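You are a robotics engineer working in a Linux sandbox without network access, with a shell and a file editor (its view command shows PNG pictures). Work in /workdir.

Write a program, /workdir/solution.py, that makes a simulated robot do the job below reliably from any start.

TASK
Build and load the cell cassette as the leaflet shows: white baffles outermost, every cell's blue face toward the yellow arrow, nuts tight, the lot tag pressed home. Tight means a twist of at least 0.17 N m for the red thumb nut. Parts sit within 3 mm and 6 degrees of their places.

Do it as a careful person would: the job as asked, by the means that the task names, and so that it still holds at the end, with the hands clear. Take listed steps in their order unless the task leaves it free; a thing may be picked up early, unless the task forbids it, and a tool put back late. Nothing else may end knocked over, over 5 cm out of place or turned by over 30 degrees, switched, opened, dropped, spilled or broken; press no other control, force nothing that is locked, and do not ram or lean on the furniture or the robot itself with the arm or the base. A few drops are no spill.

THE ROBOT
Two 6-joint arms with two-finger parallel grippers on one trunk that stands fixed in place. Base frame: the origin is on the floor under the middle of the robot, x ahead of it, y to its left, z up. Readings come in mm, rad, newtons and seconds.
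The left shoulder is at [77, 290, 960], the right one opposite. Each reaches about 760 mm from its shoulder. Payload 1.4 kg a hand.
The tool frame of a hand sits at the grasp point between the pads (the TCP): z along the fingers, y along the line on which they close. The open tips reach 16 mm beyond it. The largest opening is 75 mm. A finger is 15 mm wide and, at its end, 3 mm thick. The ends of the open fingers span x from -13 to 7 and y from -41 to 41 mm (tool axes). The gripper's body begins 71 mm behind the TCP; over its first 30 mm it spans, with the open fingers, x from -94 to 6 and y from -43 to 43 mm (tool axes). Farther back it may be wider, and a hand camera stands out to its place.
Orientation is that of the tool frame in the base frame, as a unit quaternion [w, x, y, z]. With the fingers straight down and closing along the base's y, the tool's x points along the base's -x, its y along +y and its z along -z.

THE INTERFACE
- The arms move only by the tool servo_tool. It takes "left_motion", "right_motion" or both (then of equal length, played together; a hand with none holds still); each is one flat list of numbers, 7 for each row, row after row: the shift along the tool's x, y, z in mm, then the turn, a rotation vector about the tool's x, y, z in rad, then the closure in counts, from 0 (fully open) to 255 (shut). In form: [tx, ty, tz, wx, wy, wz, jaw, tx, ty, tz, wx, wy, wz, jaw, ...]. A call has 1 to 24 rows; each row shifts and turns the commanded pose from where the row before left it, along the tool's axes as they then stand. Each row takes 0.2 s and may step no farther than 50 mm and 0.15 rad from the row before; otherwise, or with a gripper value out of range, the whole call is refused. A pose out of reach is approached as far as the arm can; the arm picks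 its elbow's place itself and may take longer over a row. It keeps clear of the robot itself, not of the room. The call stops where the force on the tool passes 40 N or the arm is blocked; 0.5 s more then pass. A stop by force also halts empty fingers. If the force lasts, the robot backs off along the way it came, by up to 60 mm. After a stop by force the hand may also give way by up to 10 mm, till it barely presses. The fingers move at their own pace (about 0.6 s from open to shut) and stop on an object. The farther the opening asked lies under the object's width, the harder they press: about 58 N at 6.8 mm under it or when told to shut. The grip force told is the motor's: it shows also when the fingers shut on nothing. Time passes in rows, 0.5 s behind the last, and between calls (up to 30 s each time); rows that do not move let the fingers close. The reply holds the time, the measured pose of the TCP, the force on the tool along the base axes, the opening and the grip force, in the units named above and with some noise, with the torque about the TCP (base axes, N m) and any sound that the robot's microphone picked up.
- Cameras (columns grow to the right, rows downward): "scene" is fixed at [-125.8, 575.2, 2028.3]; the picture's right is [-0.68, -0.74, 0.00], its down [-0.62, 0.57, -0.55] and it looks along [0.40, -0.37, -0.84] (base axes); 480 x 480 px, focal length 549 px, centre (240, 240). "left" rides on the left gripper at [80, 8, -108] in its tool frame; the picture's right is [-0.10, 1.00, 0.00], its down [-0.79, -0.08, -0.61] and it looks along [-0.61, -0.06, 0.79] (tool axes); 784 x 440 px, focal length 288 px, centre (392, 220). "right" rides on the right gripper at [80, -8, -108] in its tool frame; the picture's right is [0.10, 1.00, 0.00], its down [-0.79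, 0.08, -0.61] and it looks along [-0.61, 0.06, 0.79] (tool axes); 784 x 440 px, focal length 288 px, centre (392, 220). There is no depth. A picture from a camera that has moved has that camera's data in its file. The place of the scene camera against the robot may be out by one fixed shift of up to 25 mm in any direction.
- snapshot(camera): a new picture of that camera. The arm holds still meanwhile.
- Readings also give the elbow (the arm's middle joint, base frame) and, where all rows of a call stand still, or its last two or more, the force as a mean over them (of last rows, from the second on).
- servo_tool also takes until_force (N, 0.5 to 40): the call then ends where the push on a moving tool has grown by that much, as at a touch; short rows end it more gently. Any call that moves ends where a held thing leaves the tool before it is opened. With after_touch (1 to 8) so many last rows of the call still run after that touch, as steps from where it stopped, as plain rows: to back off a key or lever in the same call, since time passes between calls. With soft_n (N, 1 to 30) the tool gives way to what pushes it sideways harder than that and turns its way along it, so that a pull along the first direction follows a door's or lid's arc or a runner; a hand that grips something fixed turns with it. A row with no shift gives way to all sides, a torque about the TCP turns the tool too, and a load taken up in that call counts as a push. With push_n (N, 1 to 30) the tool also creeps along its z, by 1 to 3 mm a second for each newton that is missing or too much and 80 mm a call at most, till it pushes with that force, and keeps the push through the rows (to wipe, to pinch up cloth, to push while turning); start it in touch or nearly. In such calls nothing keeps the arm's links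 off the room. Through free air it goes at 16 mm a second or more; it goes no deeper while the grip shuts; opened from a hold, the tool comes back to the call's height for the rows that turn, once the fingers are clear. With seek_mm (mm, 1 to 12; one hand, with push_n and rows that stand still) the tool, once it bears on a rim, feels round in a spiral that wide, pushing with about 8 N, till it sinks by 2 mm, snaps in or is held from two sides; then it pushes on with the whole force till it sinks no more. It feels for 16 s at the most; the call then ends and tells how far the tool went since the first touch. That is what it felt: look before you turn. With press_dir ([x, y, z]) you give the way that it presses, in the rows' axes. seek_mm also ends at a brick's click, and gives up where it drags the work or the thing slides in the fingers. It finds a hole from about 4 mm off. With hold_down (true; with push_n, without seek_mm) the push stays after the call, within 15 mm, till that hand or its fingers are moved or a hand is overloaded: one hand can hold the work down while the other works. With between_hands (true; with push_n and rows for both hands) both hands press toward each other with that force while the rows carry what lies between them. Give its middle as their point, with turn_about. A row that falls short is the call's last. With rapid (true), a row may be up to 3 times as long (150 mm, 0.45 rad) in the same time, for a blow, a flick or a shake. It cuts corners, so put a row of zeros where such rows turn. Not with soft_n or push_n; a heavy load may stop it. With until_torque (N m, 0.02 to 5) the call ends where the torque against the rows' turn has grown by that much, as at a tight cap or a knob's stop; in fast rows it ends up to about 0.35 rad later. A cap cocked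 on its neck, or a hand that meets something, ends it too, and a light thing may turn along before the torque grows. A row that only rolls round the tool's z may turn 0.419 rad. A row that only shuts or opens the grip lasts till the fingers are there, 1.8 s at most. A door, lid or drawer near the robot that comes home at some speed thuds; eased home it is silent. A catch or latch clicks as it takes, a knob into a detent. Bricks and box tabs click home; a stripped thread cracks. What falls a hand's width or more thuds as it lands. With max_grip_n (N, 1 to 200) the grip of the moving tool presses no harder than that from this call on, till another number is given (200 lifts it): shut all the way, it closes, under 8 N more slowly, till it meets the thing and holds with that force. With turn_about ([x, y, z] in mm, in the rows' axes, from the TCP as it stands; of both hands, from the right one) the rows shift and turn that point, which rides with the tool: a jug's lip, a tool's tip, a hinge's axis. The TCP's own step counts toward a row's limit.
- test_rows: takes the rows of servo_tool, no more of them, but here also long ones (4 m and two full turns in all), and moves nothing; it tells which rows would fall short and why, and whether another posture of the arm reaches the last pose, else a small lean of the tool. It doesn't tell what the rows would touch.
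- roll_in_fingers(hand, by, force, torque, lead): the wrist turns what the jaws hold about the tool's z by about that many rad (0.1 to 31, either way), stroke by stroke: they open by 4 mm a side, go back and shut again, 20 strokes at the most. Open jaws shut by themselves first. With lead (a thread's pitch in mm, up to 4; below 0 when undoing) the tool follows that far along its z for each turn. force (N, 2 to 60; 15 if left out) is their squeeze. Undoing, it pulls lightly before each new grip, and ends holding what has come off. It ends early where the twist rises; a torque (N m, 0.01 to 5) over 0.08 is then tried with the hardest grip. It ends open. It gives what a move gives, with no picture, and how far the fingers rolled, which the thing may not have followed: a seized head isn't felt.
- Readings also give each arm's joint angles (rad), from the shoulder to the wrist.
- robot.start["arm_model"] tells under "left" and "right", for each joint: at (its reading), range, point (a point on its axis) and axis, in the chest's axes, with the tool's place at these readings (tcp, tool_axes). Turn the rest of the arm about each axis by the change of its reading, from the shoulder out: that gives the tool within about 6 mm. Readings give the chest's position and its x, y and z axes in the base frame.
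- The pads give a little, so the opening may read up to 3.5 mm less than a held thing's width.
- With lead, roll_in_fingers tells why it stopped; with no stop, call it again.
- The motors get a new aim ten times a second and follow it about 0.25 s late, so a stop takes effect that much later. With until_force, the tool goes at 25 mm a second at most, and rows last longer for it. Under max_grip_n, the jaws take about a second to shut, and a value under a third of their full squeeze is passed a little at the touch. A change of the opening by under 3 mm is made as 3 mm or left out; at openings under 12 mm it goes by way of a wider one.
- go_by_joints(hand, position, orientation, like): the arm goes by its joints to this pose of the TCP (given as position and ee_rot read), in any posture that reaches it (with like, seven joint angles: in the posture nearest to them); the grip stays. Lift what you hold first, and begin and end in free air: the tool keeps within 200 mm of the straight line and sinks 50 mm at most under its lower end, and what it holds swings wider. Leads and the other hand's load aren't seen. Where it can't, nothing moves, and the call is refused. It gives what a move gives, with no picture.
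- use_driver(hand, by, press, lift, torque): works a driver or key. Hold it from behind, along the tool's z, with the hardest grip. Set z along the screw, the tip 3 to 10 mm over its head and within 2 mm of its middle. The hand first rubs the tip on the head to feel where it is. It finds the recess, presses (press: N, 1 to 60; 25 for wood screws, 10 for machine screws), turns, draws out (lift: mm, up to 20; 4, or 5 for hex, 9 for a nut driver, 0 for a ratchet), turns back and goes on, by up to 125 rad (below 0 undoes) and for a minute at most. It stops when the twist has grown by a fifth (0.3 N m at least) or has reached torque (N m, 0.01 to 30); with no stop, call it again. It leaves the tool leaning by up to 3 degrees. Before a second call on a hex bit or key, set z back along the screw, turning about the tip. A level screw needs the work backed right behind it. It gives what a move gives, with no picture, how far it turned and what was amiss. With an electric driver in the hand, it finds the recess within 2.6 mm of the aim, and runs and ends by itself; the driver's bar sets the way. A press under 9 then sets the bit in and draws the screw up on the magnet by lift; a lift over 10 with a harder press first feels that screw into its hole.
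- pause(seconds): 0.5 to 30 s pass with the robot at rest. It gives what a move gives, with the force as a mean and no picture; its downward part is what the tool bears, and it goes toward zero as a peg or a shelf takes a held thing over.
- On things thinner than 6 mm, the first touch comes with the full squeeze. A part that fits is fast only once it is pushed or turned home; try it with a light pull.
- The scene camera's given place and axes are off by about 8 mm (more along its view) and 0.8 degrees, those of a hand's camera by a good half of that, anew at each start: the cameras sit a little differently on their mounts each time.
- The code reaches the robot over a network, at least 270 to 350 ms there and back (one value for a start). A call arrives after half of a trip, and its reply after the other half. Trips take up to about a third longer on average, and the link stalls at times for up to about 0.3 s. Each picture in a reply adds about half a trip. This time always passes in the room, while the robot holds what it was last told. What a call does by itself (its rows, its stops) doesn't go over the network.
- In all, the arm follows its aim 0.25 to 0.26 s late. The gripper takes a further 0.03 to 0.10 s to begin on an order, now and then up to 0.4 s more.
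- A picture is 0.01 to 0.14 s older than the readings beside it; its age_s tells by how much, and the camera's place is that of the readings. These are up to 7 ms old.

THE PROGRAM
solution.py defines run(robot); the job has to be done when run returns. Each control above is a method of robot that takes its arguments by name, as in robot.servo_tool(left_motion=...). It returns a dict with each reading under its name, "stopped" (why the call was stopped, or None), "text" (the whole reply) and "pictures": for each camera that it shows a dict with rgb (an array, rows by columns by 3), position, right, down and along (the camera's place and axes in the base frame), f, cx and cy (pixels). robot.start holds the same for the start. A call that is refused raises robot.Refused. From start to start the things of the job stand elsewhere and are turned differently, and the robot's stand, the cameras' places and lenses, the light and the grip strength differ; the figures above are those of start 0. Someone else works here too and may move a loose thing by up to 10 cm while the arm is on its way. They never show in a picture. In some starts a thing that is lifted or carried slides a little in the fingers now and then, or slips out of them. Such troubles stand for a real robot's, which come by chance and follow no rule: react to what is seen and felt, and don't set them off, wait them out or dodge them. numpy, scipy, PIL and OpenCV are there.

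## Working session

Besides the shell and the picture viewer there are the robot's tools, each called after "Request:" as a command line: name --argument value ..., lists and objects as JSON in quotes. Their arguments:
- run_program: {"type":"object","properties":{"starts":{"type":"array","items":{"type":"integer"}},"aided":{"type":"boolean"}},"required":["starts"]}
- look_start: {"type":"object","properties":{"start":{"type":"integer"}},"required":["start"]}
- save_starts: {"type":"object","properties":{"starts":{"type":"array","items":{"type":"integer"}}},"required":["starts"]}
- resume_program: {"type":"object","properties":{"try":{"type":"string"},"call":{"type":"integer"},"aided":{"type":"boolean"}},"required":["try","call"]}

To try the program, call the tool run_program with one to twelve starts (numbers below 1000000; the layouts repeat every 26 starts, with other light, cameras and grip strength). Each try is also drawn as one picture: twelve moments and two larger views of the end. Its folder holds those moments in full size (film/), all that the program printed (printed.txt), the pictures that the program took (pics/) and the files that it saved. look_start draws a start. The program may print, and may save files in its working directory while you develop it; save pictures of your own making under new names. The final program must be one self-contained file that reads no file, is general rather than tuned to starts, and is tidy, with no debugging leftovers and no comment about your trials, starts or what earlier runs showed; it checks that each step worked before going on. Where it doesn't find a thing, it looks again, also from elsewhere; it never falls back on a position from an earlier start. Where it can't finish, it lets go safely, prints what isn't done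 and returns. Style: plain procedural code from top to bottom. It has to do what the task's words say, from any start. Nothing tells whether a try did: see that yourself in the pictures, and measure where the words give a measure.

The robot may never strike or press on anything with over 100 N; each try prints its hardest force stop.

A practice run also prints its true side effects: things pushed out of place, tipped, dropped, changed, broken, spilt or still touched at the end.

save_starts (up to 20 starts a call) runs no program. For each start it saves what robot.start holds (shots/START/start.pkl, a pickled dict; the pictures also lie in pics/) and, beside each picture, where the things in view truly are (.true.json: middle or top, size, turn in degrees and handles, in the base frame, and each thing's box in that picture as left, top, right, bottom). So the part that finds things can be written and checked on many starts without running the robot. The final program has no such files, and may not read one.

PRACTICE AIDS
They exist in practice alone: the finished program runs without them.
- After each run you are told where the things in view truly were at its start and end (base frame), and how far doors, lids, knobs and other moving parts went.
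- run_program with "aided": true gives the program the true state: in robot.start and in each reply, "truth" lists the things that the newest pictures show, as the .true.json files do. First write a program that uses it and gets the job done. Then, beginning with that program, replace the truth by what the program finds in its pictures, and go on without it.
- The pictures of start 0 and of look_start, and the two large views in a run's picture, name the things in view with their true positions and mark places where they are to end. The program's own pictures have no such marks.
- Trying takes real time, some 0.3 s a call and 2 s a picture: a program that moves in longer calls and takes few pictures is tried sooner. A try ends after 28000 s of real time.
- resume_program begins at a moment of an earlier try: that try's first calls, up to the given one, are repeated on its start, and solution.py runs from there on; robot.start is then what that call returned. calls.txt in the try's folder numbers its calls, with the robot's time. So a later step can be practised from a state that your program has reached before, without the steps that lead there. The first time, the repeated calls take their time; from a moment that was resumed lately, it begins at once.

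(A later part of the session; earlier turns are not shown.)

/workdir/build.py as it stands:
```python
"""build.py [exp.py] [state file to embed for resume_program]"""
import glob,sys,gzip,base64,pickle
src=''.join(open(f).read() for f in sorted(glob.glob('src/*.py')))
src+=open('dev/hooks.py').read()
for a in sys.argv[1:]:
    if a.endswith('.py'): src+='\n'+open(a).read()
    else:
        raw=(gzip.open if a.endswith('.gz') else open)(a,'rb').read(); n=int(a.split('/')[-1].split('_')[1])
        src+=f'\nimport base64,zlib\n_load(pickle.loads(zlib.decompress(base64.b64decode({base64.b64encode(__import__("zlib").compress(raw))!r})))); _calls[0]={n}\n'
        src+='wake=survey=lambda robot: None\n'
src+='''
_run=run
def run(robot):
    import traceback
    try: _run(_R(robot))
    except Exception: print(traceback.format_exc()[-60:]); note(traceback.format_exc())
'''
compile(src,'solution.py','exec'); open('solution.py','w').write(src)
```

```bash
cd /workdir && export OMP_NUM_THREADS=1 OPENBLAS_NUM_THREADS=1 && python build.py && wc -l solution.py src/*.py && cat dev/hooks.py && cat dev/mock.py | head -80
```

```text
  2494 solution.py
   142 src/10_math.py
   140 src/20_shapes.py
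   193 src/30_belief.py
   275 src/40_vision.py
   190 src/45_find.py
   252 src/50_motion.py
    99 src/55_survey.py
   329 src/60_plan.py
   378 src/70_skills.py
   277 src/75_arrange.py
   138 src/80_job.py
  4907 total


# DEV
import pickle, time, os
_t0=time.time(); _last=[0]; CAP=3600; STEPCAP=700
_log=open('log.txt','w'); _n=[0]; _calls=[0]
np.set_printoptions(precision=2,suppress=True,linewidth=200)
def note(*a):
    print(_calls[0],state.get('reply',{}).get('time_s'),*[round(float(x),2) if isinstance(x,(float,np.floating)) else x for x in a],file=_log,flush=True)
_EXTRA=('mounted','astray','done','home')
_DICTS=('parent','local','place_in_state','arm_error','joints','seen_from','table_colour','listed_mount','listed_shift','aim','meant','taut','droop','closure','opening','held')
def _dump():
    g=globals(); d={k:dict(g[k]) for k in _DICTS}; d['shape']=list(shape)
    d['state']={k:(v if k!='reply' else {a:b for a,b in v.items() if a not in('pictures','arm_model')}) for k,v in state.items() if k not in('view','truth')}
    for k in _EXTRA: d[k]=g[k]
    return d
def _load(d):
    g=globals()
    if 'left body' not in shape:
        listed_mount.update(d['listed_mount'])
        for h in HANDS: add_hand(h)
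    keep={n:(parent[n],local[n]) for n in shape if n not in d['parent'] and kind(n) not in MODELS}
    for k in _DICTS: g[k].clear(); g[k].update(d.get(k,{h:np.zeros(3) for h in HANDS}))
    for n in list(shape):
        if n not in d['shape'] and n not in keep: del shape[n]
    for n in d['shape']:
        if n not in shape: shape[n]=MODELS[kind(n)]
    state.clear(); state['snapped']=False; state['leaflet']=place_leaflet(np.float64(d.get('leaflet',[])).reshape(-1,2)); state.update(d['state']); spoilt.clear()
    for n in keep: put(n,*keep[n])
    for k in g.get('_EXTRA',()):
        g[k].clear(); (g[k].extend if isinstance(g[k],list) else g[k].update)(d.get(k,()))
def checkpoint(label):
    note('CHECKPOINT',label,'wall',int(time.time()-_t0),'cpu',int(time.process_time())); _last[0]=state['reply']['time_s']; pickle.dump(_dump(),open(f'cp_{_calls[0]:04d}_{label.replace(" ","")}.pkl','wb'))
_mv=make_view
def make_view(hand,pic,width):
    import gzip
    d=_dump(); d['pic']={k:v for k,v in pic.items() if k!='rgb'}; d['args']=(hand,width)
    if _calls[0] not in _n:
        with gzip.open(f'st_{_calls[0]:04d}_{hand}.gz','wb',1) as f: pickle.dump(d,f)
    _n.append(_calls[0])
    v=_mv(hand,pic,width); v['rgb']=pic['rgb']; v['call']=_calls[0]; return v
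_TN={'cell':'solar','baffle':'baffle','end plate':'end plate','comb':'comb','bar':'bar','nut':'nut','tag':'tag'}
def _truth():
    T=state.get('truth') or []
    if isinstance(T,dict): T=T.get('things') or sum([v if isinstance(v,list) else [] for v in T.values()],[])
    b=[t for t in T if t['name']=='cassette base']
    if b: state['tb']=b[0]
    if 'tb' not in state or 'base' not in shape: return
    b=state['tb']; B=on_table(*b['centre'][:2],b['yaw']*DEG)@shift(13)
    for n in shape:
        if kind(n) in _TN and (parent[n] in HANDS or parent[n]=='base' and n not in done):
            me=carry(inverse(world('base')),middle(n)); c=[(carry(inverse(B),t['centre']),t) for t in T if _TN[kind(n)] in t['name']]
            if c:
                p,t=min(c,key=lambda c:norm(c[0]-me))
                if norm(p[:2])<200 and norm(p-me)<40: note('   TRUE',n,p.round(1),'err',(me-p).round(1),'tilt',t.get('tilt'))
def trace(view,label=''):
    try: _truth()
    except Exception as e: note('truth?',repr(e))
    im=cv2.resize(view['rgb'],None,fx=2,fy=2,interpolation=cv2.INTER_CUBIC); im=(255*(im/max(1,np.percentile(view['rgb'],99.5))).clip(0,1)**.7).astype(np.uint8)
    for i,n in enumerate(n for n in shape if n.split()[0] not in HANDS):
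        uv=project(view,carry(inverse(world(view['hand']+' eye'))@world(n),visible(view,n)['at']))
        for u,v in uv: cv2.circle(im,(int(((u+.5)*2-.5)*16),int(((v+.5)*2-.5)*16)),14,[(255,0,0),(0,255,0),(255,0,255)][i%3],-1,cv2.LINE_AA,4)
    im=im[::-1,::-1,::-1].copy(); cv2.putText(im,f"{view['call']} {view['hand']} {label}",(8,30),0,1,(0,255,255),2)
    cv2.imwrite(f"ov_{view['call']:04d}.jpg",im,[cv2.IMWRITE_JPEG_QUALITY,85])
class _R:
    def __init__(s,r): s.r=r; s.start=r.start; s.Refused=r.Refused
    def __getattr__(s,k):
        def f(**kw):
            o=getattr(s.r,k)(**kw); _calls[0]+=1
            if o.get('time_s',0)>min(CAP,_last[0]+STEPCAP): raise SystemError('dev cap')
            if o.get('truth'): state['truth']=o['truth']
            extra=[l for l in o['text'].split('\n') if 'reach' in l or l and not l.startswith(('left','right','chest','time_s','truth','stops so far'))]
            if extra and k!='snapshot': note('TEXT',k,' | '.join(extra)[:400])
            return o
        return f
import sys,os,pickle,glob
os.makedirs('/tmp/mock',exist_ok=True); os.chdir('/tmp/mock')
exec(compile(open('/workdir/solution.py').read(),'solution.py','exec'))
st=pickle.load(open('/workdir/shots/0/start.pkl','rb')); S=pickle.load(open('/workdir/runs/012_start0/log.pkl','rb'))
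class M:
    start=st; Refused=KeyError; n=0
    P={h:read_pose(st,h) for h in HANDS}; w={h:75. for h in HANDS}
    def rep(s):
        o={'stopped':None,'text':'','time_s':0}
        for h in HANDS:
            q=Rotation.from_matrix(s.P[h][:3,:3]).as_quat(); o[h+'_position']=s.P[h][:3,3]; o[h+'_ee_rot']=q[[3,0,1,2]]; o[h+'_grip_width']=s.w[h]
        return o
    def servo_tool(s,**k):
        for h in HANDS:
            R=np.array(k.get(h+'_motion',[])).reshape(-1,7); assert len(R)<=24
            for r in R: assert norm(r[:3])<=50 and norm(r[3:6])<=.15,r; s.P[h]=s.P[h]@twist(r[:6]); s.w[h]=75*(1-r[6]/255)
        return s.rep()
    def pause(s,**k): return s.rep()
    def snapshot(s,camera):
        s.n+=1; return {'text':'','pictures':{camera:S[(2,3,1,0)[s.n%4-1]+4*(camera=='right')]}}
run(M())
```

```bash
cd /workdir; ls; ls runs | tail -30
```

```text
build.py
crop.py
dev
exp
fitgeo.py
geo.py
kin.py
kin0.py
lg.sh
mdl.py
mont.py
pics
ps.sh
runs
shots
solution.py
src
start0
top.py
v
z.py
015_start9
016_start10
016_start7
017_start7
018_start7
019_start0
019_start6
020_start0
021_start0
022_start0
023_start0
024_start6
024_start7
025_start0
026_start0
026_start4
026_start6
026_start7
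027_start0
027_start1
027_start15
027_start16
027_start17
027_start18
027_start19
027_start2
027_start3
027_start4
027_start6
027_start7
```

```bash
cd /workdir && cat src/10_math.py src/20_shapes.py src/30_belief.py
```

```text
"""Builds and loads the cell cassette.

Every part has a small model made of convex solids. The hand cameras fit these models to the edges
and colours in their pictures, and one Kalman filter keeps the poses of the parts together with the
errors of the arms and of the camera mounts. Lengths are in mm, angles in rad unless they say
otherwise, and a pose is a 4 x 4 matrix.
"""
import contextlib
import itertools
import math

import cv2
import numpy as np
from scipy.optimize import linear_sum_assignment
from scipy.spatial import ConvexHull
from scipy.spatial.transform import Rotation

HANDS = ("left", "right")
SIDE = {"left": 1, "right": -1}
OTHER = {"left": "right", "right": "left"}
TABLE = 740.0
DEG = math.pi / 180
X, Y, Z = 0, 1, 2
rng = np.random.default_rng(0)


# ---------------------------------------------------------------- poses

def frame(rot, at):
    m = np.eye(4)
    m[:3, :3], m[:3, 3] = rot, at
    return m


def shift(x=0.0, y=0.0, z=0.0):
    m = np.eye(4)
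    m[:3, 3] = x, y, z
    return m


def turn(axis, angle):
    i, j = (axis + 1) % 3, (axis + 2) % 3
    m = np.eye(4)
    m[i, i] = m[j, j] = math.cos(angle)
    m[j, i] = math.sin(angle)
    m[i, j] = -m[j, i]
    return m


def on_table(x, y, yaw):
    return shift(x, y, TABLE) @ turn(Z, yaw)


def inverse(m):
    return frame(m[:3, :3].T, -m[:3, :3].T @ m[:3, 3])


def carry(m, points):
    return np.asarray(points, float) @ m[:3, :3].T + m[:3, 3]


def twist(v):
    """The pose that shifts by v[:3] and turns by the rotation vector v[3:]."""
    return frame(cv2.Rodrigues(np.array(v[3:], float))[0], v[:3])


def untwist(m):
    return np.r_[m[:3, 3], Rotation.from_matrix(m[:3, :3]).as_rotvec()]


def adjoint(m):
    """Carries a small twist from the frame m into the frame in which m is given."""
    a = np.zeros((6, 6))
    a[:3, :3] = a[3:, 3:] = m[:3, :3]
    a[:3, 3:] = np.cross(m[:3, 3], m[:3, :3].T).T
    return a


def heading(m):
    return math.atan2(m[1, 0], m[0, 0])


def wrap(angle):
    return (angle + math.pi) % (2 * math.pi) - math.pi


def norm(v, axis=-1):
    return np.linalg.norm(v, axis=axis)


def spread(mm, degrees):
    """Standard deviations of a twist, from one or three shifts and one or three turns."""
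    return np.r_[np.broadcast_to(mm, 3), np.broadcast_to(degrees, 3) * DEG]


DOWN = turn(Y, math.pi)


def tool_at(x, y, z, azimuth=0.0, lean=0.0):
    """A tool pose whose fingers lean from straight down toward the azimuth, away from the camera."""
    return shift(x, y, z) @ turn(Z, azimuth) @ turn(Y, -lean) @ DOWN


# ---------------------------------------------------------------- kinematics

UPPER_ARM, FOREARM, FOREARM_BEND = 264.0, math.hypot(245, 60), math.atan2(60, 245)
LOWEST = np.array([-2.0, -1.3, 0.42, -1.38, 0.2, -1.92])
HIGHEST = np.array([2.4, 1.9, 2.8, 1.40, 2.94, 1.92])


def forward(hand, q):
    """The pose of the TCP as the robot reckons it from the six joints."""
    s = SIDE[hand]
    return (shift(60, 300 * s, 960) @ turn(Z, -s * q[0]) @ shift(20) @ turn(Y, q[1]) @ shift(z=UPPER_ARM)
            @ turn(Y, q[2] - math.pi / 2) @ shift(245, 0, 60) @ turn(Y, q[3] - math.pi / 2) @ shift(z=-74)
            @ turn(X, s * (q[4] - math.pi / 2)) @ turn(Z, s * q[5]) @ DOWN @ shift(44, 0, 166.3))


def backward(hand, tool):
    """The joints for one or many poses of the TCP. Beyond reach the elbow comes out below its straight angle."""
    s = SIDE[hand]
    tx, tz = np.moveaxis(tool[..., :3, 0], -1, 0), np.moveaxis(tool[..., :3, 2], -1, 0)
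    wx, wy, wz = np.moveaxis(tool[..., :3, :] @ (-44, 0, -166.3, 1) - (60, 300 * s, 960), -1, 0)
    azimuth = np.arctan2(wy, wx)
    ca, sa = np.cos(azimuth), np.sin(azimuth)
    side = np.arcsin(np.clip(ca * tz[1] - sa * tz[0], -1, 1))
    pitch = np.arctan2(ca * tz[0] + sa * tz[1], -tz[2])
    cp, sp = np.cos(pitch), np.sin(pitch)
    out, up = np.hypot(wx, wy) - 74 * sp - 20, wz + 74 * cp
    cosine = (out ** 2 + up ** 2 - UPPER_ARM ** 2 - FOREARM ** 2) / (2 * UPPER_ARM * FOREARM)
    bend = np.arccos(np.clip(cosine, -1, 1))
    shoulder = np.arctan2(out, up) - np.arctan2(FOREARM * np.sin(bend), UPPER_ARM + FOREARM * np.cos(bend))
    elbow = bend + FOREARM_BEND - np.maximum(0, cosine - 1)
    level = np.array([-cp * ca, -cp * sa, -sp])
    roll = np.arctan2((tx * np.cross(tz, level, axis=0)).sum(0), (tx * level).sum(0))
    return np.stack([-s * azimuth, shoulder, elbow, math.pi - pitch - shoulder - elbow,
                     math.pi / 2 + s * side, -s * roll], -1)


def leeway(q):
    """How far the joints stay inside their working range."""
    return np.minimum(q - LOWEST, HIGHEST - q).min(-1)


# ---------------------------------------------------------------- models

COLOURS = ("dark", "white", "teal", "red", "yellow", "blue", "table", "grey")


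def box(x0, x1, y0, y1, z0, z1):
    return list(itertools.product((x0, x1), (y0, y1), (z0, z1)))


def slab(x, y, z0, z1):
    return box(-x, x, -y, y, z0, z1)


def tooth(x0, x1, y0, y1, z0, z1, cut0, cut1, rise):
    """A box whose top edges at both x ends are chamfered."""
    return box(x0, x1, y0, y1, z0, z1 - rise) + [(x, y, z1) for x in (x0 + cut0, x1 - cut1) for y in (y0, y1)]


def across(points):
    return [(y, x, z) for x, y, z in points]


def circle(x, y, z, radius, n=24):
    return [(x + radius * math.cos(a), y + radius * math.sin(a), z) for a in np.arange(n) * 2 * math.pi / n]


def rod(x, radius, z0, z1, n=24):
    return circle(x, 0, z0, radius, n) + circle(x, 0, z1, radius, n)


def teeth(y0, y1, z0, z1, end=100.0, bevel=3):
    """A row of teeth that leaves nine slots."""
    return [tooth(max(22 * k + 2.5, -end), min(22 * k + 19.5, end), y0, y1, z0, z1,
                  3 if k > -5 else bevel, 3 if k < 4 else bevel, 4) for k in range(-5, 5)]


def inside(planes, points, margin=1e-6):
    return (points @ planes[:, :3].T + planes[:, 3] < margin).all(1)


def skin(points, gap):
    """Points all over the surface of a convex solid, about a gap apart."""
    hull = ConvexHull(np.array(points, float))
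    found = []
    for a, b, c in hull.points[hull.simplices]:
        n = math.ceil(max(norm(a - b), norm(b - c), norm(c - a)) / gap * 2)
        i, j = np.tril_indices(n + 1)
        found.append(a + np.outer(i / n, b - a) + np.outer(j / n, c - b))
    found = np.concatenate([hull.points] + found)
    return found[np.unique((found / gap).round(), axis=0, return_index=True)[1]]


def model(solids, marks=(), step=4.0, sharp=0.85):
    """Prepares a model from convex solids and drawn outlines, each given as (points, colour).

    A colour may be a dict by face normal. The edges are sampled; each sample has a probe inside
    both of its faces, where the picture should show that face's colour.
    """
    hulls = [ConvexHull(np.array(points, float)) for points, _ in solids]
    planes = [np.unique(hull.equations.round(7), axis=0) for hull in hulls]
    lines = []
    for hull, (_, colour) in zip(hulls, solids):
        for i, j in np.ndindex(hull.neighbors.shape):
            other = hull.neighbors[i, j]
            normals = hull.equations[[i, other], :3]
            if other > i and normals[0] @ normals[1] < 0.99999:
                a, b = hull.points[np.delete(hull.simplices[i], j)]
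                inward = np.cross(normals, b - a) / norm(b - a)
                inward *= -np.sign((inward * normals[::-1]).sum(1))[:, None]
                paint = [colour.get(tuple(n.round().astype(int))) if isinstance(colour, dict) else colour
                         for n in normals]
                inward *= np.minimum(((hull.points - a) @ inward.T).max(0) / 2, 7)[:, None]
                lines.append((a, b, normals, inward, paint, False))
    for points, colour in marks:
        points = np.array(points, float)
        for a, b in zip(points, np.roll(points, -1, 0)):
            inward = 2 * np.cross((0, 0, 1), b - a) / norm(b - a)
            lines.append((a, b, np.eye(3)[[2, 2]], np.array([inward, inward]), [colour, None], True))
    rows = []
    for a, b, normals, inward, paint, drawn in lines:
        n = max(1, round(norm(b - a) / step))
        paint = [COLOURS.index(c) if c else -1 for c in paint]
        rows += [(a + (b - a) * (k + 0.5) / n, (b - a) / n, normals, inward, paint, drawn) for k in range(n)]
    at, along, normals, inward, paint, drawn = (np.array(column) for column in zip(*rows))
    ring = [at + 0.2 * (math.cos(a) * normals[:, 0] + math.sin(a) * inward[:, 0] / norm(inward[:, :1]))
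            for a in np.arange(24) * math.pi / 12 + 0.01]
    buried = sum(np.any([inside(p, r) for p in planes], 0).astype(int) for r in ring)
    smooth = ~drawn & ((normals[:, 0] * normals[:, 1]).sum(1) > sharp)
    keep = drawn | (buried < 12) | (~smooth & (buried > 12) & (buried < 23))
    probes = at[:, None] + inward
    covered = np.any([inside(p, (probes + 0.2 * normals).reshape(-1, 3)) for p in planes], 0)
    paint[covered.reshape(-1, 2)] = -1
    boxes = np.array([(hull.min_bound, hull.max_bound) for hull in hulls])
    return {"at": at[keep], "along": along[keep], "normals": normals[keep], "probes": probes[keep],
            "paint": paint[keep], "smooth": smooth[keep], "planes": planes, "boxes": boxes,
            "low": boxes.min((0, 1)), "high": boxes.max((0, 1)), "solids": [hull.points for hull in hulls],
            "skin": np.concatenate([skin(hull.points, 2.5 * step) for hull in hulls])}


def base_model():
    solids = [(box(-156, 130, -84, 84, 0, 10), "dark"), (box(-156, -126, -84, 84, 10, 16), "dark")]
    for k in (-1, 1):
        solids += [(t, None) for t in teeth(35 * k, 45 * k, 10, 20)]
        solids.append((rod(STUD * k, 3, 10, STUD_TOP - 0.9, 16), None))
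        for x in (-STUD, STUD):
            solids.append((tooth(x + 6.5, x + 11.5, 48 * k, 72 * k, 10, 16, 2.5, 0, 3), None))
            solids.append((tooth(x - 11.5, x - 6.5, 48 * k, 72 * k, 10, 16, 0, 2.5, 3), None))
    label = [(-154, -5, 16.1), (-128, -5, 16.1), (-128, 45.4, 16.1), (-154, 45.4, 16.1)]
    return model(solids, [(label, "yellow"), (circle(*TAG_HOLE, 16.1, 4.4, 12), None)])


def finger_model(k):
    """A finger whose pad lies in the plane y = 0 and whose back is on the side k."""
    knuckle = [(9.2, 6.2 * k, -15.1), (9.2, 0, -15.1), (-20.9, 0, -7.4)]
    tip = [(8.2, 1.8 * k, 12.7), (8.2, 0, 12.7), (-3, 2 * k, 14.9), (-3, 0, 14.9), (-16.8, 0, -0.5), (-16.8, 3 * k, -0.5)]
    root = [(9.1, 22.1 * k, -52.8), (-50, 0, -52), (9.1, 22.1 * k, -61.7), (9.2, 0, -61.7), (-57, 0, -61.7),
            (-57, 22.1 * k, -61.7)]
    return model([(tip + knuckle, "dark"), (knuckle + root, "dark")], step=2, sharp=-2)


STUD, STUD_TOP, PITCH, TAG_HOLE = 114.0, 101.0, 22.0, (-141.3, -55.3)
UP, FRONT, BACK = (0, 0, 1), (-1, 0, 0), (1, 0, 0)
MODELS = {
    "base": base_model(),
    "rack": model([(slab(104, 70, 0, 8), "dark")] + [(t, None) for k in (-1, 1) for t in teeth(40 * k, 50 * k, 8, 30, bevel=0)]),
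    "stand": model([(slab(45, 60, 0, 8), "dark")] + [(box(x + 6.5 * i, x + 12.5 * i, 28 * k, 52 * k, 8, 23.5), "dark")
                                                     for x, i, k in itertools.product((-27, 27), (-1, 1), (-1, 1))]),
    "block": model([(slab(18, 18, 0, 16), "dark")], [(circle(0, 0, 16.1, 4.9, 12), None)], step=3),
    "end plate": model([(solid, {UP: "white"}) for solid in (
        slab(6, 84, 0, 44), across(tooth(-65, 65, -6, 6, 44, 66, 2, 2, 3)), across(tooth(76, 84, -6, 6, 44, 66, 2, 0, 3)),
        across(tooth(-84, -76, -6, 6, 44, 66, 0, 2, 3)))], [(circle(0, 0, 66.1, 3.8, 12), None)], step=3),
    "comb": model([(solid, "teal") for solid in [box(-124, 124, -8.9, 0.6, 0, 14)] + teeth(0.6, 9, 0, 14, 101.5)], step=3),
    "cell": model([(slab(1.5, 64, 0, 64), {UP: "white", FRONT: "blue", BACK: "grey"})], step=3),
    "baffle": model([(slab(1.5, 64, 0, 64), {UP: "white", FRONT: "grey", BACK: "grey"})], step=3),
    "bar": model([(slab(128, 11, 0, 10), "dark")], [(circle(k * STUD, 0, 10.1, 3.8, 12), None) for k in (-1, 1)]),
    "nut": model([(rod(0, 12.5, 5, 14), "red"), (rod(0, 6.5, 0, 5, 16), None)], [(circle(0, 0, 14.1, 3.7, 12), None)], step=3),
    "tag": model([(rod(0, 8.4, 0.3, 13.7), "yellow"), (rod(0, 3.8, -9, 0.3, 16) + circle(0, 0, -10, 3, 16), "yellow")], step=2),
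}


# ---------------------------------------------------------------- what is known, and how well

parent, local, shape, place_in_state = {}, {}, {}, {}
arm_error = {hand: np.zeros(15) for hand in HANDS}
joints, seen_from, table_colour, listed_mount, listed_shift = {}, {}, {}, {}, {}
state = {"cov": np.zeros((0, 0)), "leaflet": [], "snapped": False}
ARM_SPREAD = np.r_[np.full(6, 3.5 * DEG), np.full(3, 2 * DEG), spread(40, 0.5)]
ARM_MISFIT = spread(1.0, 0.2)


def joint_error(q, e):
    """By how much the links stand off the joint readings q, through offsets and sag."""
    upper, fore = np.sin(q[..., 1:2]) - 0.5, np.sin(q[..., 1:2] + q[..., 2:3] - FOREARM_BEND) - 0.9
    return e[:6] + upper * (0, e[6], 0, 0, 0, 0) + fore * (0, e[7], e[8], 0, 0, 0)


def trunk_error(e):
    return shift(60, 0, 960) @ twist(e[9:]) @ shift(-60, 0, -960)


def true_tool(hand, q, error=None):
    """Where the TCP truly is at these joint readings."""
    e = arm_error[hand] if error is None else error
    return trunk_error(e) @ forward(hand, q + joint_error(q, e))


def joints_for(hand, tool):
    """The joint readings at which the TCP is truly at this pose, or at each of many."""
    e = arm_error[hand]
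    q = links = backward(hand, inverse(trunk_error(e)) @ tool @ inverse(local[hand]))
    for _ in range(3):
        q = links - joint_error(q, e)
    q[..., 2] -= 5 * np.maximum(0, FOREARM_BEND + 0.08 - links[..., 2])
    return q


def set_joints(hand, q):
    joints[hand] = q
    local[hand + " arm"] = true_tool(hand, q)


def world(name):
    return local[name] if parent[name] is None else world(parent[name]) @ local[name]


def lineage(name):
    return [] if name is None else [name] + lineage(parent[name])


def family(name):
    """The things that are modelled and ride on this one, itself included."""
    return [n for n in shape if name in lineage(n)]


def put(name, holder, pose, sigma=0.0, about=None):
    """Sets a thing's pose in its holder's frame and forgets what was known of it."""
    if name not in place_in_state:
        size, n = (15 if name.endswith(" arm") else 6), len(state["cov"])
        place_in_state[name] = slice(n, n + size)
        state["cov"] = np.pad(state["cov"], (0, size))
    parent[name], local[name] = holder, pose
    state["cov"][place_in_state[name], :] = state["cov"][:, place_in_state[name]] = 0
    loosen(name, sigma, about)


def loosen(name, sigma, about=None):
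    """Adds uncertainty to a thing, along its own axes or those of a frame given in the world."""
    part = place_in_state[name]
    added = np.eye(part.stop - part.start) * np.square(sigma)
    if about is not None:
        a = adjoint(inverse(world(name)) @ about)
        added = a @ added @ a.T
    state["cov"][part, part] += added


def loosen_on_table(name, mm, degrees):
    loosen(name, spread((mm, mm, 0.1), (0.03, 0.03, degrees)), shift(*world(name)[:3, 3]))


def remember():
    return dict(local), dict(arm_error), state["cov"].copy()


def restore(memory):
    local.update(memory[0])
    arm_error.update(memory[1])
    state["cov"] = memory[2].copy()


def nudge(step):
    for name, part in place_in_state.items():
        if name.endswith(" arm"):
            hand = name.split()[0]
            arm_error[hand] = arm_error[hand] + step[part]
            set_joints(hand, joints[hand])
        elif step[part].any():
            local[name] = local[name] @ twist(step[part])


def arm_jacobian(hand):
    back = inverse(local[hand + " arm"])
    columns = []
    for e in np.eye(15) * 1e-5:
        d = back @ true_tool(hand, joints[hand], arm_error[hand] + e)
        columns.append(np.r_[d[:3, 3], d[2, 1], d[0, 2], d[1, 0]] / 1e-5)
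    return np.array(columns).T


def arm_jacobians():
    return {hand + " arm": arm_jacobian(hand) for hand in HANDS}


def sensitivity(name, eye, arms):
    """How each number of the state moves a thing against a camera, as a twist in the thing's frame."""
    a, back = np.zeros((6, len(state["cov"]))), inverse(world(name))
    for sign, leaf in ((1, name), (-1, eye)):
        for node in lineage(leaf):
            block = sign * adjoint(back @ world(node))
            a[:, place_in_state[node]] += block @ arms[node] if node in arms else block
    return a


def tie(name, eye, arms):
    """Lets a thing's place on the table share the doubt about the camera that it was read from."""
    level, part = adjoint(inverse(world(name)) @ shift(*world(name)[:3, 3])), place_in_state[name]
    f = np.eye(len(state["cov"]))
    f[part] -= level @ np.diag([1, 1, 0, 0, 0, 1]) @ np.linalg.inv(level) @ sensitivity(name, eye, arms)
    state["cov"] = f @ state["cov"] @ f.T


def set_opening(hand, width):
    for k, name in ((1, " finger a"), (-1, " finger b")):
        local[hand + name] = shift(y=k * SIDE[hand] * width / 2)


def kind(name):
    return name.rstrip(" 0123456789")


def add(name, holder, pose, sigma=0.0, body=None):
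    shape[name] = body or MODELS[kind(name)]
    put(name, holder, pose, sigma)


def hand_over(name, holder, sigma):
    """Lets a thing ride on another holder, or on none, from where it is now."""
    put(name, holder, world(name) if holder is None else inverse(world(holder)) @ world(name), sigma)


def usual_joints(hand):
    return backward(hand, tool_at(400, 220 * SIDE[hand], 860))


def doubt_arm(hand, share):
    """An arm's errors may turn the tool by degrees, but they shift the TCP only a little."""
    put(hand + " arm", None, np.eye(4), share * ARM_SPREAD)
    set_joints(hand, usual_joints(hand))
    part = place_in_state[hand + " arm"]
    cov, slope = state["cov"][part, part], arm_jacobian(hand)[:3]
    cov -= cov @ slope.T @ np.linalg.solve(slope @ cov @ slope.T + (7 * share) ** 2 * np.eye(3), slope @ cov)


def recentre():
    """Shifts and turns all that is known so that both TCPs are about where the robot reads them."""
    believed = np.array([true_tool(hand, usual_joints(hand))[:3, 3] for hand in HANDS])
    dx, dy, _ = believed[0] - believed[1]
    move = shift(400) @ turn(Z, math.atan2(dx, dy)) @ shift(*-believed.mean(0)[:2])
    for hand in HANDS:
        e = arm_error[hand]
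        arm_error[hand] = np.r_[e[:9], untwist(shift(-60, 0, -960) @ move @ trunk_error(e) @ shift(60, 0, 960))]
        doubt_arm(hand, 0.4)
    for name in shape:
        if parent[name] is None:
            put(name, None, move @ local[name])
            loosen_on_table(name, 8, 2)


def add_hand(hand):
    s = SIDE[hand]
    doubt_arm(hand, 1.0)
    put(hand, hand + " arm", np.eye(4))
    put(hand + " eye", hand, listed_mount[hand], spread((5, 5, 7), 0.6))
    add(hand + " finger a", hand, np.eye(4), body=finger_model(s))
    add(hand + " finger b", hand, np.eye(4), body=finger_model(-s))
    for finger, k in ((" a", s), (" b", -s)):
        heel = [(x, y * k, z) for x, z, thick in ((-16.8, -0.5, 3), (-94, -49, 22), (-94, -62, 22), (-50, -62, 22)) for y in (0, thick)]
        add(hand + " heel" + finger, hand + " finger" + finger, np.eye(4), body=model([(heel, None)], step=2))
    add(hand + " carriage", hand + " finger a", np.eye(4), body=model([(box(-50, 10, -37 * s, 23 * s, -77, -62), None)]))
    add(hand + " body", hand, np.eye(4), body=model([(box(-94, 9, -43, 43, -240, -73), None),
                                                     (box(9, 85, 2 * s, 14 * s, -128, -114), None)], step=5))
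    add(hand + " camera", hand + " eye", np.eye(4), body=model([(slab(14, 14, -26, -2), None)]))
```

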